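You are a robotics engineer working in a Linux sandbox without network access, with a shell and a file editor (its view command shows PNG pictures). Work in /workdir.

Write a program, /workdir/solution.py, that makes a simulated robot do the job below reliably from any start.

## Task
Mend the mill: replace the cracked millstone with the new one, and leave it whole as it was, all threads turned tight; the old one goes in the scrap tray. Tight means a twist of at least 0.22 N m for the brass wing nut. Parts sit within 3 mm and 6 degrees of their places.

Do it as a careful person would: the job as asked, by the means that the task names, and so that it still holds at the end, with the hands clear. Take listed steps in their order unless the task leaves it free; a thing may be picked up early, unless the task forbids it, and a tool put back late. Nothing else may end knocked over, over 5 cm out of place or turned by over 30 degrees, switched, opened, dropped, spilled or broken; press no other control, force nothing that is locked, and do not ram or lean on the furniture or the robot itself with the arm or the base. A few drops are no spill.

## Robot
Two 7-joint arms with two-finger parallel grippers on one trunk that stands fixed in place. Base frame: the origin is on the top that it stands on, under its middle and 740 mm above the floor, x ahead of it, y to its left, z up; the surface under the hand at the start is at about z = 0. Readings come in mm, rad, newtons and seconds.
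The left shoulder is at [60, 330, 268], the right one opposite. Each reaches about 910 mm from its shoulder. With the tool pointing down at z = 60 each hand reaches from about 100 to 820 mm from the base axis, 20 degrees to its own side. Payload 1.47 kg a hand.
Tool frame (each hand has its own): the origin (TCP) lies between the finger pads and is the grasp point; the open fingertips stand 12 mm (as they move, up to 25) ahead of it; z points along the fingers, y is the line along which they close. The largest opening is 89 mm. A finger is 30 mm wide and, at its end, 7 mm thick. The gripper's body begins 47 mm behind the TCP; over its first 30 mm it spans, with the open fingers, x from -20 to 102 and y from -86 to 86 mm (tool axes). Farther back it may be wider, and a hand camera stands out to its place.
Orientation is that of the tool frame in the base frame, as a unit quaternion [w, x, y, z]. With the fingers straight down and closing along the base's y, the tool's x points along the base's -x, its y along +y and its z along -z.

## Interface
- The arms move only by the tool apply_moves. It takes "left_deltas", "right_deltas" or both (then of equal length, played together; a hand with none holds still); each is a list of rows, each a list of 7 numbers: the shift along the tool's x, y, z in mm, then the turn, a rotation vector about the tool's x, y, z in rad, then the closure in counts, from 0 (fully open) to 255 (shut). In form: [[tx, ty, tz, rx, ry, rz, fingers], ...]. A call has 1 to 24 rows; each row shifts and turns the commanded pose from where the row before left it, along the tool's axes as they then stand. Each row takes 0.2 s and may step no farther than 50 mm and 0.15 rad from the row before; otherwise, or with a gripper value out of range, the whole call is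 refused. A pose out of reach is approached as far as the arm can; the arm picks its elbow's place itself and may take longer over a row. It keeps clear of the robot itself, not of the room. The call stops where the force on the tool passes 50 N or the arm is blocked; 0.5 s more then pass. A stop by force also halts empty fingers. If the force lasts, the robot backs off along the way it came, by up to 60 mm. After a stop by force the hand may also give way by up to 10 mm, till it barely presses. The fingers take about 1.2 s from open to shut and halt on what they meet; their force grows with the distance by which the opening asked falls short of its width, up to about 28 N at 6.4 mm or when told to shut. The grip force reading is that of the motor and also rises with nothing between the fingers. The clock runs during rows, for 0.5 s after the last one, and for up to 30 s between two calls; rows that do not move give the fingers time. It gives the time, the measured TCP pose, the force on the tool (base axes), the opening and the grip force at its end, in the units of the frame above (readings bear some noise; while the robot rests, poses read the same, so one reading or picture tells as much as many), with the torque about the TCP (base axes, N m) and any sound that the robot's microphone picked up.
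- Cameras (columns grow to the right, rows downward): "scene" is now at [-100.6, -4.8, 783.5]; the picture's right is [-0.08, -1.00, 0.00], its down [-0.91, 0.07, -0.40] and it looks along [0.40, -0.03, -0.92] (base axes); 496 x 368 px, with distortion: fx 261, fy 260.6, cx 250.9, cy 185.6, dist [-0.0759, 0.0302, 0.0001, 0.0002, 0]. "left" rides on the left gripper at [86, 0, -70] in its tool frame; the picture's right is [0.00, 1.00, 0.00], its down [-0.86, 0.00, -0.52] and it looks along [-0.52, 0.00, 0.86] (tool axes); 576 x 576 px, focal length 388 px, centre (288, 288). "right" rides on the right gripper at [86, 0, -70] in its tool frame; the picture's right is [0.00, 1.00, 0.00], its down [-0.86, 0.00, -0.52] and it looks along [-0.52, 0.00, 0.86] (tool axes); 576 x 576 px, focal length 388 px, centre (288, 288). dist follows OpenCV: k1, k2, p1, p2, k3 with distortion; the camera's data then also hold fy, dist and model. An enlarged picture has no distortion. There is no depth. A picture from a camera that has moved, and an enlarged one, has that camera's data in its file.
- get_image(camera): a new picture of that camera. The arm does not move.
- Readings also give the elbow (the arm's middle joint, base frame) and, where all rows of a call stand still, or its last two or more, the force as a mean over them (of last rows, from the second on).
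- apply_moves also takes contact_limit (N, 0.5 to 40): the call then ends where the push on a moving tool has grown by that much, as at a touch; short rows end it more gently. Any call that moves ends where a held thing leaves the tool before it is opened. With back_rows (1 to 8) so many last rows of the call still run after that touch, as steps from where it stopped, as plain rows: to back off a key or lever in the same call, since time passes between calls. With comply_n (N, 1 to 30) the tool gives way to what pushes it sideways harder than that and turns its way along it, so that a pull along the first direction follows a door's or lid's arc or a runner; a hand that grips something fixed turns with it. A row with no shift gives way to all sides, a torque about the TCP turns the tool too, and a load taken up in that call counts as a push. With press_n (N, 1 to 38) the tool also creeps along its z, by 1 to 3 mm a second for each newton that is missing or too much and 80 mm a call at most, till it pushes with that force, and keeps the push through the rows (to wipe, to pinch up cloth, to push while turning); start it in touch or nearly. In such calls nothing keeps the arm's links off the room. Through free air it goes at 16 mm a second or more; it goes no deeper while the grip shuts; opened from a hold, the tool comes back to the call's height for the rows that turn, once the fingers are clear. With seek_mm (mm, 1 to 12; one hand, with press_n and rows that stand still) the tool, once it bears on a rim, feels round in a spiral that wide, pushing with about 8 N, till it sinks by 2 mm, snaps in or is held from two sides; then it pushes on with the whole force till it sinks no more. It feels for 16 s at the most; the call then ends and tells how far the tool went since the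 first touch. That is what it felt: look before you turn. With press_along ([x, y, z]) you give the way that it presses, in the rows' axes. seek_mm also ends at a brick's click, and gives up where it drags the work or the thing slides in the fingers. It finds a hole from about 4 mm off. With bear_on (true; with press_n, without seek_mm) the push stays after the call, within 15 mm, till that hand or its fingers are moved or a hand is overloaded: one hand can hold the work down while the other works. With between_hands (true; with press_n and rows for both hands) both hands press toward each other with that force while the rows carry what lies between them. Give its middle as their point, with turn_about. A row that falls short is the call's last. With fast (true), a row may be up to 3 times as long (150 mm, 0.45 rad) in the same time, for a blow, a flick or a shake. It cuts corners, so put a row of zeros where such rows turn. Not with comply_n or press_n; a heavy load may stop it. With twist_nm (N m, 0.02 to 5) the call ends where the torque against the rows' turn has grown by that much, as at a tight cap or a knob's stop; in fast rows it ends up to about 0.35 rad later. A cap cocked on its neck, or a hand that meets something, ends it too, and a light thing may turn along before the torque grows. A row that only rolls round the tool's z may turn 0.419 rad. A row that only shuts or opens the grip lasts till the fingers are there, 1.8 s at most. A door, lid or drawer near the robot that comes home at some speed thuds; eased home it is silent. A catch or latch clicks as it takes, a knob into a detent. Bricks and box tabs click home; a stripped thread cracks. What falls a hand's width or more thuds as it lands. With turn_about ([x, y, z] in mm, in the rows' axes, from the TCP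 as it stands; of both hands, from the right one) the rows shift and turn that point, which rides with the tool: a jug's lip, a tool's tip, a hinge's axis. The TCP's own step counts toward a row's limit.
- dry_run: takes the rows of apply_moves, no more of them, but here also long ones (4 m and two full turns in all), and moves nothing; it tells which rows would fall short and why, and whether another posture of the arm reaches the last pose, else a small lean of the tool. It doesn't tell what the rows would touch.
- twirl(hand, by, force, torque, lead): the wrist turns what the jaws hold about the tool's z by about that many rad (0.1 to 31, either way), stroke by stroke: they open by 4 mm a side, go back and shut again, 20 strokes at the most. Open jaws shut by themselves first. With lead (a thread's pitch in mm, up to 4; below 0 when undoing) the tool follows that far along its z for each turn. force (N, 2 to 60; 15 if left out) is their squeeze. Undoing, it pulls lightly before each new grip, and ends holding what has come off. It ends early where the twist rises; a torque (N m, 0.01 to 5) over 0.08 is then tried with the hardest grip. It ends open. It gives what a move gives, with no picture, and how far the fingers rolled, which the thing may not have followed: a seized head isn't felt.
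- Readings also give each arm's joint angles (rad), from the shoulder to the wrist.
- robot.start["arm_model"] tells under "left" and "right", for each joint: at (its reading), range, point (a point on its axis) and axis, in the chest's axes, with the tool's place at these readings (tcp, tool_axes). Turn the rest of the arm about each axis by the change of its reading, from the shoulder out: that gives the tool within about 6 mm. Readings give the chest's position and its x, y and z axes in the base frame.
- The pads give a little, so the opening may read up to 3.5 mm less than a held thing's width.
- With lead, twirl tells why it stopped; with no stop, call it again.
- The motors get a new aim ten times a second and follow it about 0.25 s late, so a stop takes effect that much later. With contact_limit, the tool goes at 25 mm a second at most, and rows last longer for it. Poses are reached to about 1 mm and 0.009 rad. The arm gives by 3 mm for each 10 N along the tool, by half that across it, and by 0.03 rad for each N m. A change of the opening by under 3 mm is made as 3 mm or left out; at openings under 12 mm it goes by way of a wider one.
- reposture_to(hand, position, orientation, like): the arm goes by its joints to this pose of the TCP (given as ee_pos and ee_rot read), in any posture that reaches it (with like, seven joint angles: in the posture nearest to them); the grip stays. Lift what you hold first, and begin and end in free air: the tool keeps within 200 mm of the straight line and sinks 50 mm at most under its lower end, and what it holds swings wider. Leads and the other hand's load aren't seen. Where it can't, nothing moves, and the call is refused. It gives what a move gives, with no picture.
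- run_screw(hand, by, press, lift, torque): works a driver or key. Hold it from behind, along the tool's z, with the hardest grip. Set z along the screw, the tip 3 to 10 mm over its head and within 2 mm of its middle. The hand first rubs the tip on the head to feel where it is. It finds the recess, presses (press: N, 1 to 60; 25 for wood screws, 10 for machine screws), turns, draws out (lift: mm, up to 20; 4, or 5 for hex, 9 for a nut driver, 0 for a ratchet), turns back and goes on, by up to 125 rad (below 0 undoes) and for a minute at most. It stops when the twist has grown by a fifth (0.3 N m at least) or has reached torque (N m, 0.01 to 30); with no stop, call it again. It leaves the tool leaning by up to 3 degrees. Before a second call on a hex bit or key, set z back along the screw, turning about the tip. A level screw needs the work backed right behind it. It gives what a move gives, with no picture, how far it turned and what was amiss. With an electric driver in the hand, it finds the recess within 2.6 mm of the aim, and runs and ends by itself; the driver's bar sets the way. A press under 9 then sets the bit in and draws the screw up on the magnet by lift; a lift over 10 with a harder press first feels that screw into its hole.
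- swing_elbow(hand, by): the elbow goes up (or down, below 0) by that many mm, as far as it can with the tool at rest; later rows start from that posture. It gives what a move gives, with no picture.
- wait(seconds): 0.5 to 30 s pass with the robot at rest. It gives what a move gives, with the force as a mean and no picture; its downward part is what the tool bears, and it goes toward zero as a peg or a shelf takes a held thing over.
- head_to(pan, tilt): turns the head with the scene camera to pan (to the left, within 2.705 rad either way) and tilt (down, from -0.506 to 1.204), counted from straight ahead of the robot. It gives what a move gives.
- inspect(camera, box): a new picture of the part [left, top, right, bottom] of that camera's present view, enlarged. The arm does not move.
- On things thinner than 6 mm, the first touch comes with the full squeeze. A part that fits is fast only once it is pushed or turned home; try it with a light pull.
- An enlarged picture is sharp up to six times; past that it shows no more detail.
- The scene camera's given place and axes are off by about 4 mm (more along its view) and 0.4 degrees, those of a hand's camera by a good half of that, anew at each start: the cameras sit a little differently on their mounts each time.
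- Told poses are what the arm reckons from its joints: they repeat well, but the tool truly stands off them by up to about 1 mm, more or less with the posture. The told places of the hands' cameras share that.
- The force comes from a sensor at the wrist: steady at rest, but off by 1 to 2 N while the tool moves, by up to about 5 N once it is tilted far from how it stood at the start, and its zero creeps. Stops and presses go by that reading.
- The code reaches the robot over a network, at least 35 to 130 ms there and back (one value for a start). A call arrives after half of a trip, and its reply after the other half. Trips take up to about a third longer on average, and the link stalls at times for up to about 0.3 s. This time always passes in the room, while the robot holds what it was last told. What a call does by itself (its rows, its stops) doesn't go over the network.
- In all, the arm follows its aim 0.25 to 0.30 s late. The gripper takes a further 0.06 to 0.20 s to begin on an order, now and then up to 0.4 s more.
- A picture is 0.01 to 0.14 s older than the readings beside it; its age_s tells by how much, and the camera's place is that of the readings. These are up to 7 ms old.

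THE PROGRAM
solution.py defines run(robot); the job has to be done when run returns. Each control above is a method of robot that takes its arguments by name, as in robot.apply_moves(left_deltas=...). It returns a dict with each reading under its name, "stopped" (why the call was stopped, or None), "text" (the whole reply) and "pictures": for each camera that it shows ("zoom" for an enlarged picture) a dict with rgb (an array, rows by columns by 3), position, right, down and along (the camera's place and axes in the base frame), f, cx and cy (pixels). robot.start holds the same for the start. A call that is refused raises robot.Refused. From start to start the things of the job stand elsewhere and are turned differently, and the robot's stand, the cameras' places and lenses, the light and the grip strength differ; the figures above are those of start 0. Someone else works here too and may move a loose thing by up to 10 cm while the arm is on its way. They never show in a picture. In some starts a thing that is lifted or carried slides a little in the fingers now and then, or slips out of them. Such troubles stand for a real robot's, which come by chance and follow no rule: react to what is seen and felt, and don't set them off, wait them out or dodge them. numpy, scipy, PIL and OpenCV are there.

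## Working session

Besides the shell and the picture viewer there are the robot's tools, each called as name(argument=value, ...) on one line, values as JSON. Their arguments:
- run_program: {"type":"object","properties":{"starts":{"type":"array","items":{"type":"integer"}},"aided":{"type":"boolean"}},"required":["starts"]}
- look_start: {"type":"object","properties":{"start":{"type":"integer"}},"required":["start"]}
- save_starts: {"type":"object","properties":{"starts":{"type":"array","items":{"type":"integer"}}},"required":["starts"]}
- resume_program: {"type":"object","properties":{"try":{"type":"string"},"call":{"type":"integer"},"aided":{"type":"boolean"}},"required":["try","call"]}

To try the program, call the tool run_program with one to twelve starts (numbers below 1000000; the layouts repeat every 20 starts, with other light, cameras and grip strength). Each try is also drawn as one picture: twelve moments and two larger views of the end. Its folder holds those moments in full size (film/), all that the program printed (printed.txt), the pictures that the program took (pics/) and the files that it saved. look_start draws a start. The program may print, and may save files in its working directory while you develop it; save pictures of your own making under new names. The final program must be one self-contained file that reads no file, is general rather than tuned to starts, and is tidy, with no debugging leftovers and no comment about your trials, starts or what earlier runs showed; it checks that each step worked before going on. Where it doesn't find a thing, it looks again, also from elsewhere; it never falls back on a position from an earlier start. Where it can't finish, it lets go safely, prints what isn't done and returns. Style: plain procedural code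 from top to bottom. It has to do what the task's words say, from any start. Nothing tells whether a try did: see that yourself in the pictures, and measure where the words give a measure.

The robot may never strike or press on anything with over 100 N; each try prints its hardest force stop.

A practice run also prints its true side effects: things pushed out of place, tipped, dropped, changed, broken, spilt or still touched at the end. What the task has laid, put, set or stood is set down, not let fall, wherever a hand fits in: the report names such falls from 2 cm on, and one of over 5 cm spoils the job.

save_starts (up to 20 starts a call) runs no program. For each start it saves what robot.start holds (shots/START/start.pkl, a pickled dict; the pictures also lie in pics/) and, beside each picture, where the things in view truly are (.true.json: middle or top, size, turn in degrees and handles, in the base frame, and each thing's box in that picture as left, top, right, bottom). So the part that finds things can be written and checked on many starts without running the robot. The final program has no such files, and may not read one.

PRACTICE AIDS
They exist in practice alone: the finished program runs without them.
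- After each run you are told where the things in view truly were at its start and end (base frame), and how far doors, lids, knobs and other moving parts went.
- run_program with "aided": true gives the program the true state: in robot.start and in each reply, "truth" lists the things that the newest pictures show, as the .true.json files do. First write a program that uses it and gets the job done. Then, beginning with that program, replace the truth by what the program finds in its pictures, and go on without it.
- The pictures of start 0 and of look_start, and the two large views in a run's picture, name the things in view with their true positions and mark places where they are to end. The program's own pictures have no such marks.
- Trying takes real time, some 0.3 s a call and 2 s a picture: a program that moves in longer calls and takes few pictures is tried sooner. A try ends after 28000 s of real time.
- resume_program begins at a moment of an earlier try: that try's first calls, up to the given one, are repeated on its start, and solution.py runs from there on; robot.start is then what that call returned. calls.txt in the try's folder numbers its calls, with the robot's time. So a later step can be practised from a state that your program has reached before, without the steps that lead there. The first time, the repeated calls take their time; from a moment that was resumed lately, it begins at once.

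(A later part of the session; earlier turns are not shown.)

run_program(starts=[5,3,7,4,13,6], aided=true)

```text
start 5: the program ran to its end; ended at 519 s after 325 calls; force stops 0; side effects: none; picture: runs/024_start5/film.png
truly, at the start (base frame, mm): new millstone middle [296.0, -345.0, 24.0], turned -82.0 degrees; mill crank middle [330.0, -95.0, 109.0], turned -90.0 degrees; mill hopper middle [330.0, -90.0, 124.0], turned -90.0 degrees; brass wing nut middle [330.0, -90.0, 155.0], turned -90.0 degrees; cracked millstone middle [330.0, -90.0, 80.0], turned -90.0 degrees; scrap tray top [300.0, 120.0, 4.0], turned -90.0 degrees; corn mill leaflet middle [562.0, -402.0, 133.0], turned -100.0 degrees; scrap tray middle [300.0, 120.0, 11.0], turned -90.0 degrees
truly, at the end (base frame, mm): new millstone middle [330.0, -90.0, 80.0], turned -29.0 degrees; mill crank middle [329.0, -95.0, 109.0], turned -91.0 degrees; mill hopper middle [331.0, -90.0, 124.0], turned -90.0 degrees; brass wing nut middle [330.0, -90.0, 155.0], turned -112.0 degrees; cracked millstone middle [299.0, 118.0, 28.0], turned -90.0 degrees; scrap tray top [300.0, 120.0, 4.0], turned -90.0 degrees; corn mill leaflet middle [562.0, -402.0, 133.0], turned -100.0 degrees; canning jar middle [520.0, 510.0, 63.0], turned -104.0 degrees
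The mill is mended and the cracked stone is in the scrap tray.
real 1166 cpu 27

start 3: the program ran to its end; ended at 530 s after 322 calls; force stops 0; side effects: none; picture: runs/024_start3/film.png
truly, at the start (base frame, mm): new millstone middle [435.0, -110.0, 24.0], turned -159.0 degrees; mill crank middle [330.0, 55.0, 109.0], turned -90.0 degrees; mill hopper middle [330.0, 60.0, 124.0], turned -90.0 degrees; brass wing nut middle [330.0, 60.0, 155.0], turned -90.0 degrees; cracked millstone middle [330.0, 60.0, 80.0], turned -90.0 degrees; scrap tray top [300.0, 270.0, 4.0], turned -90.0 degrees; scrap tray middle [300.0, 270.0, 11.0], turned -90.0 degrees; corn mill leaflet middle [637.0, -221.0, 133.0], turned -91.0 degrees
truly, at the end (base frame, mm): new millstone middle [330.0, 60.0, 80.0], turned -151.0 degrees; mill crank middle [331.0, 54.0, 109.0], turned -90.0 degrees; mill hopper middle [330.0, 60.0, 124.0], turned -90.0 degrees; brass wing nut middle [330.0, 60.0, 155.0], turned -118.0 degrees; cracked millstone middle [301.0, 270.0, 28.0], turned -90.0 degrees; scrap tray top [300.0, 270.0, 4.0], turned -90.0 degrees; canning jar middle [520.0, 660.0, 63.0], turned -104.0 degrees; corn mill leaflet middle [637.0, -221.0, 133.0], turned -91.0 degrees
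The mill is mended and the cracked stone is in the scrap tray.
real 1231 cpu 29

start 7: the program ran to its end; ended at 518 s after 321 calls; force stops 0; side effects: none; picture: runs/024_start7/film.png
truly, at the start (base frame, mm): new millstone middle [345.0, -196.0, 24.0], turned 8.0 degrees; mill crank middle [330.0, 5.0, 109.0], turned -90.0 degrees; mill hopper middle [330.0, 10.0, 124.0], turned -90.0 degrees; brass wing nut middle [330.0, 10.0, 155.0], turned -90.0 degrees; cracked millstone middle [330.0, 10.0, 80.0], turned -90.0 degrees; scrap tray top [300.0, 220.0, 4.0], turned -90.0 degrees; scrap tray middle [300.0, 220.0, 11.0], turned -90.0 degrees; corn mill leaflet middle [610.0, -275.0, 133.0], turned -105.0 degrees; canning jar middle [700.0, 410.0, 84.0], turned -76.0 degrees
truly, at the end (base frame, mm): new millstone middle [330.0, 10.0, 80.0], turned 30.0 degrees; mill crank middle [329.0, 4.0, 109.0], turned -92.0 degrees; mill hopper middle [330.0, 10.0, 124.0], turned -90.0 degrees; brass wing nut middle [330.0, 10.0, 155.0], turned -119.0 degrees; cracked millstone middle [300.0, 220.0, 28.0], turned -90.0 degrees; scrap tray top [300.0, 220.0, 4.0], turned -90.0 degrees; corn mill leaflet middle [610.0, -275.0, 133.0], turned -105.0 degrees; canning jar middle [520.0, 610.0, 63.0], turned -104.0 degrees
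The mill is mended and the cracked stone is in the scrap tray.
real 1199 cpu 29

start 4: the program ran to its end; ended at 709 s after 435 calls; force stops 0; side effects: none; picture: runs/024_start4/film.png
truly, at the start (base frame, mm): new millstone middle [120.0, -153.0, 24.0], turned 51.0 degrees; mill crank middle [330.0, 55.0, 109.0], turned -90.0 degrees; mill hopper middle [330.0, 60.0, 124.0], turned -90.0 degrees; brass wing nut middle [330.0, 60.0, 155.0], turned -90.0 degrees; cracked millstone middle [330.0, 60.0, 80.0], turned -90.0 degrees; scrap tray top [300.0, 270.0, 4.0], turned -90.0 degrees; corn mill leaflet middle [629.0, -147.0, 133.0], turned -90.0 degrees; scrap tray middle [300.0, 270.0, 11.0], turned -90.0 degrees
truly, at the end (base frame, mm): new millstone middle [330.0, 60.0, 80.0], turned -32.0 degrees; mill crank middle [330.0, 55.0, 109.0], turned -93.0 degrees; mill hopper middle [330.0, 60.0, 124.0], turned -89.0 degrees; brass wing nut middle [330.0, 60.0, 155.0], turned -117.0 degrees; cracked millstone middle [298.0, 272.0, 28.0], turned -92.0 degrees; scrap tray top [300.0, 270.0, 4.0], turned -90.0 degrees; canning jar middle [520.0, 660.0, 63.0], turned -104.0 degrees
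Trying again: the old stone slipped out of the fingers.
Trying again: the hand did not get where it was sent.
Trying again: neither hand can get at the crank.
The mill is mended and the cracked stone is in the scrap tray.
real 1578 cpu 54

start 13: the program ran to its end; ended at 546 s after 322 calls; force stops 0; side effects: none; picture: runs/024_start13/film.png
truly, at the start (base frame, mm): new millstone middle [190.0, -270.0, 24.0], turned -7.0 degrees; mill crank middle [330.0, -45.0, 109.0], turned -90.0 degrees; mill hopper middle [330.0, -40.0, 124.0], turned -90.0 degrees; brass wing nut middle [330.0, -40.0, 155.0], turned -90.0 degrees; cracked millstone middle [330.0, -40.0, 80.0], turned -90.0 degrees; scrap tray top [300.0, 170.0, 4.0], turned -90.0 degrees; corn mill leaflet middle [536.0, -301.0, 133.0], turned -103.0 degrees; scrap tray middle [300.0, 170.0, 11.0], turned -90.0 degrees
truly, at the end (base frame, mm): new millstone middle [330.0, -40.0, 80.0], turned -90.0 degrees; mill crank middle [330.0, -45.0, 109.0], turned -89.0 degrees; mill hopper middle [331.0, -39.0, 124.0], turned -90.0 degrees; brass wing nut middle [330.0, -40.0, 155.0], turned -119.0 degrees; cracked millstone middle [301.0, 170.0, 28.0], turned -89.0 degrees; scrap tray top [300.0, 170.0, 4.0], turned -90.0 degrees; corn mill leaflet middle [536.0, -301.0, 133.0], turned -103.0 degrees; canning jar middle [520.0, 560.0, 63.0], turned -104.0 degrees
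The mill is mended and the cracked stone is in the scrap tray.
real 1260 cpu 29

start 6: the program ran to its end; ended at 544 s after 324 calls; force stops 0; side effects: none; picture: runs/024_start6/film.png
truly, at the start (base frame, mm): new millstone middle [60.0, -151.0, 24.0], turned -64.0 degrees; mill crank middle [230.0, -95.0, 109.0], turned -90.0 degrees; mill hopper middle [230.0, -90.0, 124.0], turned -90.0 degrees; brass wing nut middle [230.0, -90.0, 155.0], turned -90.0 degrees; cracked millstone middle [230.0, -90.0, 80.0], turned -90.0 degrees; scrap tray top [200.0, 120.0, 4.0], turned -90.0 degrees; corn mill leaflet middle [448.0, -326.0, 133.0], turned -88.0 degrees; scrap tray middle [200.0, 120.0, 11.0], turned -90.0 degrees
truly, at the end (base frame, mm): new millstone middle [230.0, -89.0, 80.0], turned 31.0 degrees; mill crank middle [231.0, -96.0, 109.0], turned -90.0 degrees; mill hopper middle [230.0, -90.0, 124.0], turned -89.0 degrees; brass wing nut middle [230.0, -90.0, 155.0], turned -116.0 degrees; cracked millstone middle [202.0, 121.0, 28.0], turned -89.0 degrees; scrap tray top [200.0, 120.0, 4.0], turned -90.0 degrees; corn mill leaflet middle [448.0, -326.0, 133.0], turned -88.0 degrees; canning jar middle [600.0, 310.0, 84.0], turned -76.0 degrees; canning jar middle [420.0, 510.0, 63.0], turned -104.0 degrees; canning jar middle [560.0, 430.0, 63.0], turned -90.0 degrees; canning jar middle [540.0, -690.0, 63.0], turned -104.0 degrees
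The mill is mended and the cracked stone is in the scrap tray.
real 1252 cpu 27
```

```bash
cd /workdir; awk '/LETGO hopper/{f=1} f' runs/024_start4/log.txt | cut -c1-175 | head -120
```

```text
  223 #129 LETGO hopper
  223 #130    best [328.8  59.  120. ] yaw -240 wrist_at -15 lean 0 tilt 180 (28, 50)
  228 #131    at [-0.3  0.7  0.6] tool (328.5 59.7 198.8) yaw -240.4 wr -21 w 49.5 F [0.2, 0.1, -0.3] Tz 0.00 j [ 0.4 -0.3  0.4  2.4  0.1  1. ]
  228 #132    conv old stone 1 (328.3 59.2 56.2) yaw 0.7 tilt 0.3 a 0.68 k 0.62 True err [-1.6 -0.8  0.2] true yaw 0 tilt 0
  229 #133    at [ 0.3  0.1 -0. ] tool (329.2 59.1 165.2) yaw -239.4 wr -20 w 49.5 F [0.0, 0.0, -0.5] Tz 0.00 j [ 0.4 -0.2  0.4  2.5  0.1  0.9]
  232 #134    feel [328.6  59.1 120.2] 7  tool (328.7 58.8 120.2) yaw -239.1 wr -17 w 49.5 F [-0.1, 0.2, -0.4] Tz -0.01 j [ 0.4 -0.1  0.4  2.5  0.1  0.8]
  232 #135    conv old stone 1 (328.9 58.9 56.5) yaw -0.3 tilt 0.2 a 0.77 k 0.82 True err [-1.  -1.1  0.5] true yaw 0 tilt 0
  233 #136    feel [329.1  58.9 120.5] 7  tool (328.5 59.0 120.3) yaw -240.1 wr -18 w 49.5 F [0.0, 0.1, -0.2] Tz 0.00 j [ 0.4 -0.1  0.4  2.5  0.1  0.8]
  234 #137    closed old stone tool (329.5 59.3 120.3) yaw -240.1 wr -18 w 27.9 F [1.6, 0.1, -0.2] Tz 0.03 j [ 0.4 -0.1  0.4  2.5  0.1  0.8]
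  234 #138       STOP stopped in row 13 (left hand): the held thing left the tool; the commanded pose is now the measured one
  238 #138    !! follow Mishap the old stone slipped out of the fingers tool (329.0 60.0 235.4) yaw -240.1 wr -21 w 0.0 F [0.0, -0.1, -0.4] Tz 0.01 j [ 0.4 -0.3  0.4  2.3  0.1
  238 #138    !! take Mishap the old stone slipped out of the fingers tool (329.0 60.0 235.4) yaw -240.1 wr -21 w 0.0 F [0.0, -0.1, -0.4] Tz 0.01 j [ 0.4 -0.3  0.4  2.3  0.1  
  238 #138    !! take Mishap the old stone slipped out of the fingers tool (329.0 60.0 235.4) yaw -240.1 wr -21 w 0.0 F [0.0, -0.1, -0.4] Tz 0.01 j [ 0.4 -0.3  0.4  2.3  0.1  
  241 #140 RECOVER
  245 #142    at [-0.4  0.3 -0.7] tool (328.4 59.3 329.3) yaw 44.7 wr -93 w 49.5 F [0.0, -0.1, -0.4] Tz 0.01 j [ 0.6 -0.3  0.2  2.1  0.1  1.4]
  248 #145    at [-0.1 -0.5  0.5] tool (347.5 156.0 170.5) yaw 49.0 wr -101 w 49.5 F [0.1, 0.0, -0.1] Tz 0.00 j [ 0.5 -0.4  0.   2.6  0.   0.9]
  252 #148    at [-0.1 -0.2  0. ] tool (347.5 156.3 170.0) yaw -211.3 wr -7 w 49.5 F [0.1, 0.1, -0.2] Tz 0.01 j [ 0.2 -0.4  0.3  2.6  0.1  0.9]
  256 #151    at [ 0.  -0.6  0.2] tool (347.6 155.9 170.2) yaw -110.8 wr 85 w 49.5 F [0.1, 0.1, -0.3] Tz 0.01 j [-0.1 -0.5  0.6  2.6  0.3  1. ]
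  256 #152 EXAMINE crank [347.6 156.5   8.1] False
  265 #154    at [-0.3 -0.6 -0.1] tool (336.0 32.2 198.1) yaw -127.0 wr 90 w 49.5 F [0.3, 0.3, -0.3] Tz 0.01 j [-0.  -0.3  0.8  2.3  0.2  1. ]
  269 #157    at [-0.1 -0.1 -0.3] tool (336.2 32.7 197.9) yaw -227.2 wr -7 w 49.5 F [0.1, 0.2, -0.5] Tz 0.02 j [ 0.2 -0.2  0.6  2.3  0.1  1. ]
  273 #160    at [-0.5 -0.5 -0.3] tool (335.8 32.3 197.9) yaw 32.8 wr -104 w 49.5 F [0.1, 0.1, -0.3] Tz 0.00 j [ 0.4 -0.2  0.4  2.3  0.1  1. ]
  273 #161 EXAMINE crank [336.3  32.8   8.1] False
  286 #164    at [ 0.2  1.3 -1. ] tool (329.0 60.3 329.0) yaw -135.4 wr 71 w 49.5 F [0.1, -0.1, -0.2] Tz 0.01 j [-0.2 -0.5  0.8  2.1  0.3  1.5]
  289 #167    at [ 0.1 -0.2 -0.5] tool (313.9 122.6 184.3) yaw -119.3 wr 76 w 49.5 F [0.1, 0.3, -0.4] Tz 0.01 j [-0.2 -0.6  0.8  2.6  0.5  1.1]
  293 #170    at [0.2 0.1 0.9] tool (314.0 122.9 170.9) yaw -219.2 wr -13 w 49.5 F [0.1, 0.2, -0.1] Tz 0.01 j [ 0.2 -0.5  0.5  2.6  0.3  1. ]
  298 #173    at [ 0.1  0.3 -0.4] tool (313.9 123.1 185.1) yaw 40.7 wr -104 w 49.5 F [0.3, 0.2, -0.4] Tz 0.01 j [ 0.5 -0.5  0.2  2.6  0.1  1. ]
  298 #174 EXAMINE crank [313.8 122.8   8.1] False
  309 #177    at [ 0.8 -0.3 -0.9] tool (380.8 458.8 419.1) yaw -158.2 wr -1 w 49.5 F [0.1, 0.3, -0.5] Tz 0.00 j [-0.4 -0.4  0.   1.9  0.   1.7]
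  311 #180    conv crank 1 (383.8 76.6 0.0) yaw -3.0 tilt 0.0 a 0.34 k 0.72 True err [ 54.5  17.3 -80. ] true yaw -1 tilt 0
  318 #183    at [0.2 0.4 0.2] tool (329.1 59.3 330.2) yaw 44.9 wr -95 w 49.5 F [0.0, 0.2, -0.4] Tz 0.01 j [ 0.5 -0.3  0.3  2.1  0.1  1.4]
  320 #186    at [-0.  -0.5  0.4] tool (336.9 70.4 198.6) yaw 36.8 wr -104 w 49.5 F [0.3, 0.0, -0.3] Tz 0.01 j [ 0.5 -0.3  0.3  2.4  0.1  1. ]
  324 #189    at [ 0.3 -1.2 -0.6] tool (337.2 69.7 197.6) yaw -223.1 wr -8 w 49.5 F [0.0, 0.0, -0.2] Tz 0.01 j [ 0.2 -0.3  0.5  2.4  0.2  1. ]
  328 #192    at [-0.2  1.   0.3] tool (336.7 71.9 198.5) yaw -123.2 wr 86 w 49.5 F [0.3, 0.2, -0.2] Tz 0.01 j [-0.  -0.4  0.7  2.4  0.3  1. ]
  328 #193    conv old stone 3 (328.2 59.1 56.2) yaw -0.5 tilt 0.0 a 0.61 k 0.77 True err [-0.8 -0.9  0.2] true yaw 0 tilt 0
  328 #193 EXAMINE old stone [336.9  70.9  47.4] True
  328 #194    best [328.2  59.1 120.2] yaw -240 wrist_at -15 lean 0 tilt 180 (28, 50)
  336 #195    at [ 0.4 -0.6  0.2] tool (328.6 58.5 198.4) yaw -240.2 wr -22 w 49.5 F [0.0, 0.4, -0.2] Tz 0.01 j [ 0.3 -0.3  0.5  2.4  0.1  1. ]
  336 #196    conv old stone 1 (328.1 58.8 56.6) yaw -0.6 tilt 0.2 a 0.57 k 0.69 True err [-0.9 -1.2  0.6] true yaw 0 tilt 0
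  337 #197    at [-0.4 -0.2  0.3] tool (327.5 58.7 165.9) yaw -240.7 wr -22 w 49.5 F [0.1, 0.3, -0.2] Tz 0.00 j [ 0.3 -0.2  0.5  2.5  0.1  0.9]
  340 #198    feel [328.   58.9 120.6] 7  tool (328.9 59.3 120.8) yaw -240.7 wr -19 w 49.5 F [0.0, 0.2, -0.1] Tz 0.01 j [ 0.3 -0.1  0.5  2.5  0.1  0.7]
  340 #199    conv old stone 1 (328.5 58.4 56.5) yaw -0.5 tilt 0.2 a 0.65 k 0.82 True err [-0.6 -1.5  0.5] true yaw 0 tilt 0
  341 #200    feel [328.4  58.5 120.5] 7  tool (329.0 59.3 121.0) yaw -240.7 wr -20 w 49.5 F [0.1, 0.5, -0.3] Tz 0.01 j [ 0.3 -0.1  0.5  2.5  0.1  0.7]
  342 #201    closed old stone tool (329.2 59.0 121.0) yaw -240.7 wr -19 w 27.9 F [2.7, 0.9, 0.0] Tz 0.09 j [ 0.3 -0.1  0.5  2.5  0.1  0.7]
  346 #202    at [-0.7  0.6 -0.5] tool (328.5 59.6 234.0) yaw -240.7 wr -24 w 27.9 F [0.3, 0.0, -6.1] Tz 0.01 j [ 0.3 -0.3  0.5  2.3  0.2  1.1]
  346 #202 TAKEN old stone left
  346 #203    best [305.3 271.7  68.5] yaw -240 wrist_at -47 lean 0 tilt 180 
  351 #204    at [-0.7 -1.  -0.4] tool (304.6 270.7 109.1) yaw -240.3 wr -51 w 27.9 F [0.1, 0.0, -6.6] Tz 0.00 j [ 0.1 -0.6  0.1  3.   0.1  0.8]
  351 #205    conv old stone 1 (307.6 264.0 44.3) yaw 0.8 tilt 10.7 a 0.67 k 0.83 True err [-0.7 -1.1 -0.1] true yaw -1 tilt 11
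  351 #205    load old stone [ 7.1  1.  64.8] 10.5 -61.1
  351 #205    conv tray 1 (299.2 269.0 0.0) yaw 90.0 tilt 0.0 a 0.57 k 0.62 True err [-0.8 -1.  -0. ] true yaw 0 tilt 0
  352 #206    at [0.6 0.1 0.2] tool (296.8 275.6 102.2) yaw -240.3 wr -51 w 27.9 F [0.3, 0.2, -6.7] Tz 0.00 j [ 0.1 -0.6  0.1  3.   0.1  0.8]
  355 #207    feel [296.2 275.5  69. ] 5 hit tool (296.2 275.4 77.2) yaw -239.8 wr -51 w 27.9 F [-0.1, -0.1, -6.5] Tz 0.00 j [ 0.1 -0.5  0.1  3.   0.1  0.7]
  358 #209    at [-0.6 -0.1  0.2] tool (295.6 275.3 147.4) yaw -239.8 wr -50 w 55.7 F [0.0, 0.2, -0.4] Tz 0.00 j [ 0.1 -0.8  0.1  2.9  0.1  1. ]
  358 #210    conv old stone 1 (297.4 270.2 4.0) yaw -1.0 tilt 0.0 a 0.65 k 0.77 True err [-1.6 -0.8  0. ] true yaw -2 tilt 0
  358 #210 LETGO old stone
  358 #212    best [ 123. -152.   57.] yaw -219 wrist_at 44 lean 0 tilt 180 (28, 56)
  366 #214    at [ 0.1  0.6 -2.7] tool (123.1 -151.4 132.3) yaw -218.8 wr 58 w 55.7 F [0.4, 0.2, -0.3] Tz 0.00 j [ 0.5  0.3  1.   2.1 -0.4  0.9]
  366 #215    conv new stone 1 (117.7 -153.8 0.0) yaw 20.5 tilt 0.0 a 0.74 k 0.80 True err [-2.3 -0.8  0. ] true yaw 141 tilt 0
  369 #218    !! follow Mishap the hand did not get where it was sent tool (119.8 -152.7 114.7) yaw -219.3 wr 60 w 55.7 F [0.1, 0.2, -0.3] Tz 0.00 j [ 0.5  0.4  1.   2.1 -0.4 
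  369 #218    !! take Mishap the hand did not get where it was sent tool (119.8 -152.7 114.7) yaw -219.3 wr 60 w 55.7 F [0.1, 0.2, -0.3] Tz 0.00 j [ 0.5  0.4  1.   2.1 -0.4  0
  369 #218    !! take Mishap the hand did not get where it was sent tool (119.8 -152.7 114.7) yaw -219.3 wr 60 w 55.7 F [0.1, 0.2, -0.3] Tz 0.00 j [ 0.5  0.4  1.   2.1 -0.4  0
  372 #220 RECOVER
  372 #229    best [ 120.9 -152.6   56.4] yaw -159 wrist_at 103 lean -20 tilt 160 (28, 56)
  378 #230    at [-0.4 -0.4  0.1] tool (120.5 -153.0 139.1) yaw -159.6 wr 132 w 55.7 F [0.1, 0.2, -0.3] Tz 0.02 j [-0.   1.1  1.6  2.1 -0.9  1.1]
  378 #231    conv new stone 1 (118.9 -154.2 0.0) yaw 19.4 tilt 0.0 a 0.70 k 0.84 True err [-1.1 -1.2  0. ] true yaw 141 tilt 0
  379 #232    at [-0.2  0.5 -0.6] tool (136.4 -147.4 98.1) yaw -160.5 wr 130 w 55.7 F [0.1, 0.2, -0.1] Tz 0.02 j [-0.   1.1  1.5  2.1 -0.9  1. ]
  381 #233    feel [ 122.1 -153.    56.4] 7  tool (122.2 -153.2 56.8) yaw -160.8 wr 132 w 55.7 F [0.4, 0.4, -0.2] Tz 0.02 j [ 0.1  1.2  1.4  2.1 -1.   0.9]
  381 #234    conv new stone 1 (118.5 -154.6 0.0) yaw 20.5 tilt 0.0 a 0.57 k 0.38 True err [-1.5 -1.6  0. ] true yaw 141 tilt 0
  382 #235    feel [ 121.7 -153.4   56.4] 7  tool (121.6 -152.9 56.3) yaw -159.7 wr 133 w 55.7 F [0.4, 0.2, -0.2] Tz 0.01 j [ 0.1  1.1  1.4  2.1 -1.   0.9]
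  384 #236    closed new stone tool (121.8 -153.0 56.4) yaw -159.7 wr 133 w 27.9 F [0.5, 0.8, -0.6] Tz 0.01 j [ 0.1  1.1  1.4  2.1 -1.   0.9]
  386 #237    at [ 0.3 -0.5  0. ] tool (122.1 -153.5 86.4) yaw -159.7 wr 132 w 27.9 F [0.4, 0.1, -5.0] Tz 0.00 j [ 0.   1.1  1.4  2.1 -1.   1. ]
  386 #237 TAKEN new stone left
  386 #238    best [330.7  56.1 142.4] yaw -240 wrist_at -15 lean -20 tilt 160 
  391 #239    at [-0.5  0.8 -0.2] tool (330.2 56.9 229.4) yaw -240.2 wr 35 w 27.9 F [0.2, 0.0, -4.4] Tz 0.02 j [-0.4  1.2  1.9  1.9 -0.9  2. ]
  391 #240    mill (329.5 58.2 0.0) yaw -0.0 tilt 0.0
  391 #240    conv new stone 1 (328.6 58.2 174.0) yaw -58.5 tilt 0.3 a 0.65 k 0.73 True err [-0.5 -1.8 -0. ] true yaw 60 tilt 0
  391 #240    load new stone [17.3  1.  52.7] 20.4 -1.8
  393 #241    at [-0.6 -0.7  0.3] tool (330.7 56.1 225.7) yaw -242.0 wr 34 w 27.9 F [0.3, 0.3, -4.0] Tz 0.02 j [-0.4  1.2  1.9  1.9 -0.9  2. ]
  394 #242    at [0.2 0.7 0.1] tool (331.5 57.5 221.5) yaw -242.0 wr 34 w 27.9 F [0.3, 0.3, -4.2] Tz 0.03 j [-0.4  1.2  1.9  1.9 -0.9  2. ]
  395 #243    at [ 0.2  0.  -0.6] tool (331.5 56.8 218.3) yaw -241.9 wr 34 w 27.9 F [0.4, 0.2, -4.5] Tz 0.03 j [-0.4  1.2  1.9  1.9 -0.9  2. ]
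  396 #244    feel [331.3  56.8 209.4] 4  tool (331.1 57.0 209.6) yaw -241.9 wr 34 w 27.9 F [0.0, 0.6, -4.4] Tz 0.02 j [-0.4  1.2  1.9  1.9 -0.9  2. ]
  401 #245    feel [331.1  57.  116.5] 12  tool (331.8 56.9 115.5) yaw -241.9 wr 35 w 27.9 F [-0.5, 0.6, -4.7] Tz 0.03 j [-0.4  1.3  1.7  2.1 -1.1  1.9]
  404 #247    at [-0.6  0.4  0.5] tool (331.2 57.2 186.8) yaw -241.9 wr 34 w 55.7 F [0.0, 0.2, 0.0] Tz 0.01 j [-0.4  1.2  1.8  2.  -1.   2. ]
  404 #248    conv new stone 1 (329.7 58.1 56.2) yaw -61.7 tilt 0.3 a 0.68 k 0.89 True err [-0.2 -2.   0.2] true yaw 58 tilt 0
  404 #248 LETGO new stone
  404 #248    best NONE
  404 #248    best NONE
  411 #251    at [-0.4 -0.6  0.9] tool (379.6 457.6 420.9) yaw -158.1 wr 58 w 55.7 F [0.1, 0.2, -0.1] Tz 0.00 j [-1.6  1.2  2.5  1.8 -0.9  2.3]
  418 #254    at [-0.3 -0.  -1. ] tool (329.2 58.2 229.0) yaw 5.4 wr 130 w 88.9 F [-0.1, 0.3, -0.4] Tz -0.02 j [ 0.7  0.   0.3  2.  -0.   1.1]
  422 #257    at [ 0.4 -0.4  0.4] tool (329.9 107.8 290.4) yaw -76.5 wr 43 w 88.9 F [0.2, 0.1, -0.3] Tz -0.01 j [ 0.7  0.1  0.3  1.7 -0.   1.3]
  426 #260    at [-0.1  0.4 -0.9] tool (329.4 58.6 214.1) yaw -169.8 wr -45 w 88.9 F [0.1, 0.4, 0.0] Tz -0.01 j [ 0.7  0.   0.2  2.1 -0.   1.1]
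  430 #263    at [-0.4  0.5  0.4] tool (329.1 58.7 270.4) yaw -254.9 wr -130 w 88.9 F [0.3, 0.3, -0.2] Tz -0.02 j [ 0.7 -0.   0.3  1.9  0.   1.2]
  430 #264 CAL right [-1.7 -1.2  1.1] [ 0.1  0.1 -0.1] (330.7 60.8 0.0) yaw 0.1 tilt 0.0 ['0.73', '0.65', '0.71', '0.72']
  430 #264    best NONE
  430 #264    best NONE
  430 #264    !! take Mishap neither hand can get at the crank tool (329.1 58.7 270.4) yaw -254.9 wr -130 w 88.9 F [0.3, 0.3, -0.2] Tz -0.02 j [ 0.7 -0.   0.3  1.9  0.   1.2]
  430 #264    !! take Mishap neither hand can get at the crank tool (329.1 58.7 270.4) yaw -254.9 wr -130 w 88.9 F [0.3, 0.3, -0.2] Tz -0.02 j [ 0.7 -0.   0.3  1.9  0.   1.2]
  434 #266 RECOVER
  437 #268    at [ 0.2  0.9 -0.2] tool (384.0 77.5 329.8) yaw -218.5 wr -92 w 88.9 F [0.0, 0.5, -0.1] Tz -0.01 j [ 0.7  0.1  0.3  1.6 -0.   1.4]
  443 #272    at [ 0.7 -0.5  0.3] tool (380.7 -339.7 420.3) yaw -181.5 wr -11 w 88.9 F [-0.5, 0.2, -0.4] Tz -0.01 j [ 0.5 -0.5 -0.3  1.9 -0.2  1.7]
  443 #272    mill (328.6 59.1 0.0) yaw -0.0 tilt 0.0
  447 #274    at [-0.7 -0.2  0.3] tool (289.3 365.1 235.3) yaw -71.3 wr 146 w 55.7 F [0.2, 0.3, 0.0] Tz 0.00 j [-2.2  1.3  2.4  2.6 -0.7  1.7]
  452 #277    at [-0.8  0.4  0.6] tool (289.2 365.7 170.6) yaw -171.2 wr 61 w 55.7 F [0.3, 0.5, 0.1] Tz 0.00 j [-1.9  1.7  2.2  2.8 -1.   2. ]
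  456 #280    at [ 1.  -0.2 -0.1] tool (291.0 365.1 169.9) yaw 88.7 wr -39 w 55.7 F [0.3, 0.4, 0.0] Tz 0.00 j [-1.9  1.7  2.2  2.7 -1.   2. ]
  456 #281    conv crank 3 (298.1 270.8 28.4) yaw -3.0 tilt 0.0 a 0.60 k 0.51 True err [-0.1 -0.5  0.4] true yaw -3 tilt 0
  456 #281 EXAMINE crank [290.  365.3   8.1] True
  456 #282    best [298.1 270.8  54.9] yaw -243 wrist_at -49 lean 0 tilt 180 (42, 62)
  464 #283    at [ 0.2 -0.3  0.2] tool (298.3 270.5 135.2) yaw -243.0 wr 4 w 61.6 F [0.2, 0.3, 0.1] Tz 0.00 j [-1.7  1.5  2.1  2.8 -1.1  1.7]
  464 #284    conv crank 1 (298.1 271.0 28.4) yaw -3.1 tilt 0.0 a 0.65 k 0.59 True err [-0.2 -0.3  0.4] true yaw -3 tilt 0
  466 #285    at [-0.9  0.4  0.4] tool (297.2 271.4 100.3) yaw -243.0 wr 4 w 61.6 F [0.2, 0.3, 0.1] Tz 0.00 j [-1.7  1.5  1.9  2.9 -1.2  1.6]
  469 #286    feel [298.1 271.   54.9] 7  tool (298.4 271.3 54.8) yaw -243.0 wr 4 w 61.6 F [0.2, 0.2, 0.0] Tz 0.01 j [-1.7  1.5  1.7  2.9 -1.4  1.5]
  469 #287    conv crank 1 (298.0 270.7 28.4) yaw -2.9 tilt 0.0 a 0.66 k 0.35 True err [-0.2 -0.6  0.4] true yaw -3 tilt 0
  470 #288    feel [298.  270.7  54.9] 7  tool (298.5 270.1 54.6) yaw -243.0 wr 4 w 61.6 F [0.2, 0.4, -0.1] Tz 0.00 j [-1.7  1.5  1.7  2.9 -1.4  1.5]
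  471 #289    closed crank tool (298.8 270.3 54.6) yaw -243.0 wr 4 w 42.0 F [0.3, 1.0, 0.4] Tz 0.02 j [-1.7  1.5  1.7  2.9 -1.4  1.5]
  473 #290    at [-0.8 -0.1  0.9] tool (298.0 270.2 85.5) yaw -243.0 wr 4 w 42.0 F [0.2, 0.1, -2.3] Tz 0.00 j [-1.7  1.5  1.9  2.9 -1.3  1.6]
  473 #290 TAKEN crank left
  473 #291    best [329.4  58.8 136.2] yaw -240 wrist_at -15 lean 0 tilt 180 
  477 #292    at [0.1 0.2 0.2] tool (329.5 59.0 199.6) yaw -240.4 wr 28 w 42.0 F [0.4, 0.4, -2.0] Tz 0.00 j [-0.8  1.1  2.   2.3 -0.9  1.5]
  477 #293    mill (329.0 59.0 0.0) yaw -0.0 tilt 0.0
```

```bash
cd /workdir; for s in 5 3 7 13 6; do echo == $s; grep -v "   at \|closed nut" runs/024_start$s/log.txt | grep "load\|best\|TAKEN\|!!\|text\|CAL\|roll\|hit\|False" | sed 's/ j \[.*//' | cut -c1-130 | awk '/best/{next} /TAKEN/{printf "%s|",$0; next} {print}'; done | head -150
```

```text
== 5
   40 #30 CAL left [ 0.1  0.9 -3. ] [-0.3 -0.1  0.1] (329.5 -89.5 0.0) yaw -0.1 tilt 0.0 ['0.75', '0.75', '0.76', '0.74']
  151 #91    feel [330.6 -89.2 183.1] 8 hit tool (330.6 -89.2 178.1) yaw -136.8 wr 103 w 16.1 F [1.0, -0.6, 0.5] Tz 0.03
  161 #97    feel [330.3 -89.4 183.5] 8 hit tool (330.3 -89.4 178.5) yaw -137.3 wr 103 w 16.1 F [-0.2, -0.1, 0.2] Tz 0.03
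  173 #104 TAKEN nut left|  182 #107    load nut [-2.1 -0.6 27.4] 1.4 -69.1
  186 #109    feel [511.3   0.1  19.5] 3 hit tool (512.2 0.9 26.3) yaw -158.8 wr 64 w 16.1 F [0.0, 0.2, 1.3] Tz 0.00
  203 #121 TAKEN hopper left|  212 #124    load hopper [-0.   0.7 41.8] 0.4 -54.2
  216 #126    feel [470.4 100.   33.8] 3 hit tool (471.8 99.5 41.0) yaw -233.5 wr -17 w 53.1 F [0.6, -0.1, 0.8] Tz 0.00
  233 #138 TAKEN old stone left|  238 #141    load old stone [-0.8  0.8 63.8] 0.1 -59.8
  238 #141    load crank [-0.8  0.5 38.9] 0.3 -60.1
  242 #143    feel [299.1 118.5  59.9] 5 hit tool (299.0 118.3 67.8) yaw -239.3 wr -23 w 28.1 F [0.5, -0.1, -5.9] Tz 0.00
  262 #161 TAKEN new stone left|  267 #164    load new stone [-17.3   0.6  55.2] 19.7 -117.7
  293 #181 TAKEN crank left|  297 #184    load crank [-0.6  0.6 27.7] 0.1 -60.1
  321 #201 TAKEN hopper left|  325 #204    load hopper [ 0.1  0.4 41.6] 0.2 -17.7
  349 #221 TAKEN nut left|  354 #224    load nut [ 1.6  0.4 27.1] 3.1 -85.7
  359 #229    feel [328.6 -88.5 177.1] 4 hit tool (328.9 -88.9 179.8) yaw -265.3 wr -20 w 16.8 F [0.3, 0.1, 1.2] Tz -0.01
  491 #301    roll -180 True tool (329.9 -90.0 172.1) yaw 59.7 wr -58 w 16.3 F [1.1, -1.0, 0.4] Tz -0.25
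  492 #302    roll -3 False tool (330.1 -89.6 172.1) yaw 57.2 wr -61 w 16.1 F [-1.5, -0.5, 0.8] Tz -0.04
  494 #304    roll -3 False tool (330.6 -89.5 171.7) yaw 54.5 wr -63 w 16.1 F [-0.8, -0.7, 0.2] Tz 0.07
  495 #306    roll -3 False tool (330.6 -89.4 171.7) yaw 52.4 wr -65 w 16.1 F [0.1, -0.8, 0.2] Tz 0.54
  497 #308    roll -3 False tool (330.6 -89.4 171.7) yaw 49.5 wr -68 w 16.3 F [0.1, -0.8, 0.0] Tz 0.41
  499 #310    roll -3 False tool (330.6 -89.4 171.7) yaw 46.5 wr -71 w 16.3 F [0.5, -0.4, 0.1] Tz 0.67
== 3
   40 #30 CAL left [-0.1 -0.4  1.1] [-0.1  0.2  0.1] (332.2 59.3 0.0) yaw 0.1 tilt 0.0 ['0.74', '0.69', '0.71', '0.63']
  140 #85    feel [331.2  59.7 181.9] 8 hit tool (331.2 59.7 176.9) yaw -117.7 wr 100 w 16.0 F [-1.2, 1.7, 0.3] Tz -0.01
  151 #91    feel [330.8  59.2 182.4] 8 hit tool (330.8 59.3 177.4) yaw -118.0 wr 100 w 16.0 F [-1.6, 0.5, 0.2] Tz -0.01
  161 #97    feel [331.   59.7 182.4] 8 hit tool (331.0 59.7 177.4) yaw -117.5 wr 100 w 16.0 F [-1.7, 0.6, 0.4] Tz -0.01
  172 #104 TAKEN nut left|  184 #107    load nut [-0.4  1.  27.7] 0.8 -68.6
  188 #109    feel [509.2 140.3  19.9] 3 hit tool (509.9 140.5 26.1) yaw -128.4 wr 83 w 16.0 F [0.0, 0.4, 0.7] Tz -0.01
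  205 #121 TAKEN hopper left|  215 #124    load hopper [ 0.6 -0.6 40.8] 0.4 -53.8
  219 #126    feel [470.5 239.6  33. ] 3 hit tool (471.3 239.5 40.9) yaw -233.7 wr -39 w 53.2 F [0.3, 0.0, 0.8] Tz 0.00
  236 #138 TAKEN old stone left|  241 #141    load old stone [ 0.4 -0.9 64.4] 0.0 -61.0
  241 #141    load crank [ 0.3 -1.2 39.5] 0.1 -60.3
  245 #143    feel [301.4 269.5  60.5] 5 hit tool (301.3 269.6 68.8) yaw -239.7 wr -48 w 28.0 F [0.3, 0.1, -5.3] Tz 0.00
  265 #156 TAKEN new stone left|  272 #160    load new stone [-1.  -0.9 61.7] 0.4 -60.6
  297 #177 TAKEN crank left|  301 #180    load crank [ 0.9 -1.  27.6] 0.4 -60.1
  325 #197 TAKEN hopper left|  330 #200    load hopper [-0.3 -0.1 41.4] 0.4 -18.4
  354 #217 TAKEN nut left|  359 #220    load nut [-1.4 -0.7 27.7] 0.8 -91.2
  364 #224    feel [331.1  57.7 181.7] 4 hit tool (331.6 57.7 187.3) yaw 88.9 wr -52 w 16.8 F [-0.2, 0.2, 0.5] Tz 0.00
  364 #225       text: apply_moves ['the left tool went since the first touch: [-0.8, 0.8, -8.9]']
  502 #298    roll -181 True tool (330.6 59.5 170.5) yaw 52.6 wr -85 w 16.0 F [-0.3, 1.6, 0.4] Tz -0.29
  503 #299    roll -3 False tool (330.6 59.5 170.5) yaw 50.6 wr -87 w 16.0 F [0.0, 0.4, 0.2] Tz 0.16
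  505 #301    roll -3 False tool (330.7 59.6 170.5) yaw 48.3 wr -89 w 16.0 F [0.5, -0.2, 0.0] Tz 0.46
  507 #303    roll -3 False tool (330.7 59.6 170.5) yaw 45.3 wr -92 w 16.4 F [0.1, -0.6, 0.6] Tz 0.50
  509 #305    roll -3 False tool (330.7 59.6 170.5) yaw 42.5 wr -95 w 16.4 F [-0.1, -0.6, 0.6] Tz 0.48
  510 #307    roll -3 False tool (330.7 59.6 170.5) yaw 39.5 wr -98 w 16.4 F [0.1, 0.1, 0.4] Tz 0.60
== 7
   39 #30 CAL left [1.4 1.9 2.5] [-0.1  0.1  0. ] (329.7 9.3 0.0) yaw -0.1 tilt 0.0 ['0.75', '0.72', '0.74', '0.74']
  138 #85    feel [330.4  10.4 181.9] 8 hit tool (330.4 10.4 176.9) yaw -123.5 wr 104 w 16.0 F [2.2, 1.5, -0.4] Tz -0.04
  148 #91    feel [330.3  10.9 182. ] 8 hit tool (330.4 10.9 177.0) yaw -123.2 wr 105 w 16.0 F [-0.4, 4.4, -0.1] Tz -0.04
  159 #97    feel [330.5  11.1 183.8] 8 hit tool (330.5 11.0 178.8) yaw -122.8 wr 104 w 16.0 F [0.7, 3.3, 1.1] Tz 0.03
  171 #104 TAKEN nut left|  182 #107    load nut [-3.6  0.8 27.5] 0.5 -70.1
  185 #109    feel [511.  101.7  19.5] 3 hit tool (510.8 101.6 26.7) yaw -128.2 wr 85 w 16.0 F [-0.5, 0.2, 0.4] Tz 0.01
  202 #121 TAKEN hopper left|  212 #124    load hopper [-0.5  0.7 41.6] 0.4 -54.5
  216 #126    feel [450.6 199.6  33.6] 3 hit tool (451.4 199.4 41.2) yaw -234.1 wr -33 w 53.2 F [-0.4, 0.1, 0.0] Tz 0.00
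  233 #138 TAKEN old stone left|  238 #141    load old stone [-0.5  0.9 64.8] 0.2 -59.7
  238 #141    load crank [-0.4  0.7 39.9] 0.5 -60.2
  242 #143    feel [300.5 218.6  61. ] 5 hit tool (300.5 218.9 68.4) yaw -239.9 wr -39 w 27.9 F [-0.1, -0.1, -6.6] Tz 0.01
  261 #156 TAKEN new stone left|  266 #159    load new stone [ 0.   0.7 57.1] 0.3 -59.9
  290 #176 TAKEN crank left|  295 #179    load crank [-0.4  0.7 27.9] 0.6 -60.0
  319 #196 TAKEN hopper left|  323 #199    load hopper [-0.3  1.1 42.4] 0.7 -17.7
  347 #216 TAKEN nut left|  352 #219    load nut [ 1.1  0.4 27.5] 0.3 -90.1
  490 #296    roll -180 True tool (328.9 9.0 170.4) yaw 52.0 wr -80 w 16.8 F [-1.3, -0.4, -0.1] Tz -0.21
  491 #297    roll -3 False tool (329.1 9.3 170.4) yaw 49.5 wr -83 w 16.4 F [-2.8, -0.7, 0.0] Tz 0.01
  492 #299    roll -3 False tool (329.3 9.7 170.4) yaw 46.5 wr -86 w 16.4 F [-1.7, -0.1, -0.6] Tz -0.05
  494 #301    roll -3 False tool (329.4 9.8 170.4) yaw 43.7 wr -89 w 16.0 F [-0.4, 0.3, -0.4] Tz 0.07
  496 #303    roll -3 False tool (329.6 9.8 170.5) yaw 41.3 wr -91 w 16.0 F [0.2, -0.2, -0.1] Tz 0.46
  498 #305    roll -3 False tool (329.6 9.8 170.5) yaw 38.6 wr -94 w 16.4 F [-0.2, 0.1, 0.1] Tz 0.71
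== 13
   42 #30 CAL left [-0.9  1.7 -2.7] [-0.2  0.6 -0.3] (330.7 -38.1 0.0) yaw 0.5 tilt 0.0 ['0.76', '0.72', '0.72', '0.73']
  148 #86    feel [329.1 -40.5 182.6] 8 hit tool (329.1 -40.5 177.6) yaw -129.3 wr 105 w 15.8 F [-0.4, -4.3, 0.0] Tz -0.01
  159 #92    feel [328.3 -41.  183.4] 8 hit tool (328.3 -40.9 178.4) yaw -128.6 wr 106 w 15.8 F [0.7, -0.8, 0.0] Tz 0.03
  170 #98    feel [328.5 -40.9 183.6] 8 hit tool (328.5 -40.8 178.6) yaw -128.7 wr 105 w 15.8 F [0.7, -1.0, 0.3] Tz 0.03
  181 #105 TAKEN nut left|  192 #108    load nut [ 1.3 -0.2 28.4] 1.0 -70.1
  197 #110    feel [508.6  38.2  20.5] 3 hit tool (508.2 38.2 27.8) yaw -128.7 wr 91 w 15.8 F [0.9, -0.6, 0.2] Tz 0.00
  215 #122 TAKEN hopper left|  225 #125    load hopper [-0.7 -1.  41.4] 0.4 -54.1
  229 #127    feel [449.4 139.4  33.5] 3 hit tool (449.7 139.3 41.0) yaw -233.9 wr -24 w 53.3 F [0.7, -0.1, 0.4] Tz -0.01
  247 #139 TAKEN old stone left|  252 #142    load old stone [-0.5 -1.3 64.8] 0.1 -60.7
  252 #142    load crank [-0.3 -1.6 39.9] 0.1 -60.7
  256 #144    feel [299.3 169.9  61. ] 5 hit tool (299.3 169.7 68.4) yaw -239.7 wr -32 w 28.1 F [0.1, -0.2, -5.7] Tz 0.00
  276 #157 TAKEN new stone left|  281 #160    load new stone [-1.6 -1.4 57.4] 0.3 -0.9
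  308 #177 TAKEN crank left|  313 #180    load crank [-1.1 -1.3 27.1] 0.2 -60.4
  338 #197 TAKEN hopper left|  342 #200    load hopper [-0.6 -1.3 41.8] 0.6 -18.3
  368 #217 TAKEN nut left|  374 #221    load nut [-2.9 -1.1 27.7] 0.8 -89.3
  381 #226    feel [330.4 -41.5 177.7] 4 hit tool (330.1 -41.4 178.4) yaw -269.1 wr -33 w 16.9 F [0.4, -0.3, 0.0] Tz -0.02
  518 #298    roll -180 True tool (328.8 -40.7 171.0) yaw 52.6 wr -73 w 16.6 F [0.5, 0.0, 0.0] Tz -0.23
  518 #299    roll -3 False tool (328.8 -40.5 171.0) yaw 50.1 wr -75 w 16.6 F [0.7, 0.1, -0.2] Tz -0.03
  520 #301    roll -3 False tool (328.7 -40.6 171.0) yaw 47.0 wr -78 w 15.8 F [0.6, 0.1, 0.0] Tz -0.02
  522 #303    roll -3 False tool (328.8 -40.5 171.0) yaw 44.9 wr -81 w 15.8 F [0.5, 0.1, 0.4] Tz 0.27
  524 #305    roll -3 False tool (328.9 -40.4 171.0) yaw 42.2 wr -83 w 16.6 F [1.7, -1.1, 0.0] Tz 0.61
  526 #307    roll -3 False tool (329.0 -40.3 171.0) yaw 39.2 wr -87 w 16.6 F [1.1, -1.0, -0.2] Tz 0.60
== 6
   42 #30 CAL left [-0.7  0.9 -7.9] [-0.1 -0.   0.2] (230.2 -89.0 0.0) yaw -0.0 tilt 0.0 ['0.74', '0.76', '0.75', '0.77']
  147 #86    feel [229.1 -90.2 182.3] 8 hit tool (229.2 -90.2 177.3) yaw -142.6 wr 106 w 16.0 F [-1.6, -1.6, -0.4] Tz 0.02
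  158 #92    feel [229.1 -90.4 183.1] 8 hit tool (229.1 -90.4 178.1) yaw -142.8 wr 105 w 16.0 F [-2.0, -1.1, -0.3] Tz 0.03
  168 #98    feel [229.  -90.5 182.8] 8 hit tool (229.1 -90.4 177.8) yaw -142.8 wr 105 w 16.0 F [-2.1, -1.4, -0.3] Tz -0.01
  180 #105 TAKEN nut left|  191 #108    load nut [ 1.5 -1.  27.8] 0.9 -69.7
  195 #110    feel [408.9  -0.7  19.9] 3 hit tool (409.3 -0.0 27.5) yaw -158.6 wr 73 w 16.0 F [-0.3, 0.1, 0.6] Tz -0.01
  212 #122 TAKEN hopper left|  222 #125    load hopper [-0.8 -0.8 41.8] 0.6 -54.2
  227 #127    feel [369.8  99.7  34. ] 3 hit tool (370.2 100.1 41.4) yaw -234.0 wr -15 w 53.2 F [-0.2, 0.1, 1.0] Tz -0.01
  245 #139 TAKEN old stone left|  250 #142    load old stone [-0.7 -0.6 64.5] 0.1 -60.4
  250 #142    load crank [-0.6 -1.  39.7] 0.4 -60.2
  254 #144    feel [200.3 120.1  60.5] 5 hit tool (200.7 120.9 68.2) yaw -239.8 wr -16 w 27.9 F [-0.2, -0.2, -5.8] Tz -0.01
  274 #161 TAKEN new stone left|  280 #165    load new stone [-15.8  -0.3  55.4] 19.6 -179.6
  307 #182 TAKEN crank left|  312 #185    load crank [-0.2 -0.7 27.1] 0.3 -60.2
  336 #202 TAKEN hopper left|  342 #205    load hopper [-0.4 -0.9 41.4] 0.2 -53.2
  366 #222 TAKEN nut left|  372 #225    load nut [-0.4 -0.6 25.7] 0.6 -89.1
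  378 #230    feel [230.3 -89.6 175.7] 4 hit tool (229.7 -89.5 178.0) yaw -269.1 wr -21 w 16.7 F [-0.1, 0.1, 0.8] Tz -0.03
  516 #302    roll -180 True tool (229.5 -90.3 172.1) yaw 53.1 wr -59 w 16.3 F [0.3, -0.3, 1.2] Tz -0.19
  516 #303    roll -3 False tool (229.6 -90.1 172.1) yaw 50.3 wr -62 w 16.0 F [0.5, 0.3, 1.2] Tz -0.07
  518 #305    roll -3 False tool (229.6 -90.2 172.1) yaw 47.5 wr -64 w 16.0 F [0.1, 0.5, 0.8] Tz 0.15
  520 #307    roll -3 False tool (229.6 -90.1 172.1) yaw 45.3 wr -67 w 16.3 F [0.1, -0.5, 0.6] Tz 0.48
  522 #309    roll -3 False tool (229.6 -90.1 172.1) yaw 42.5 wr -70 w 16.3 F [0.2, 0.1, 1.1] Tz 0.58
```

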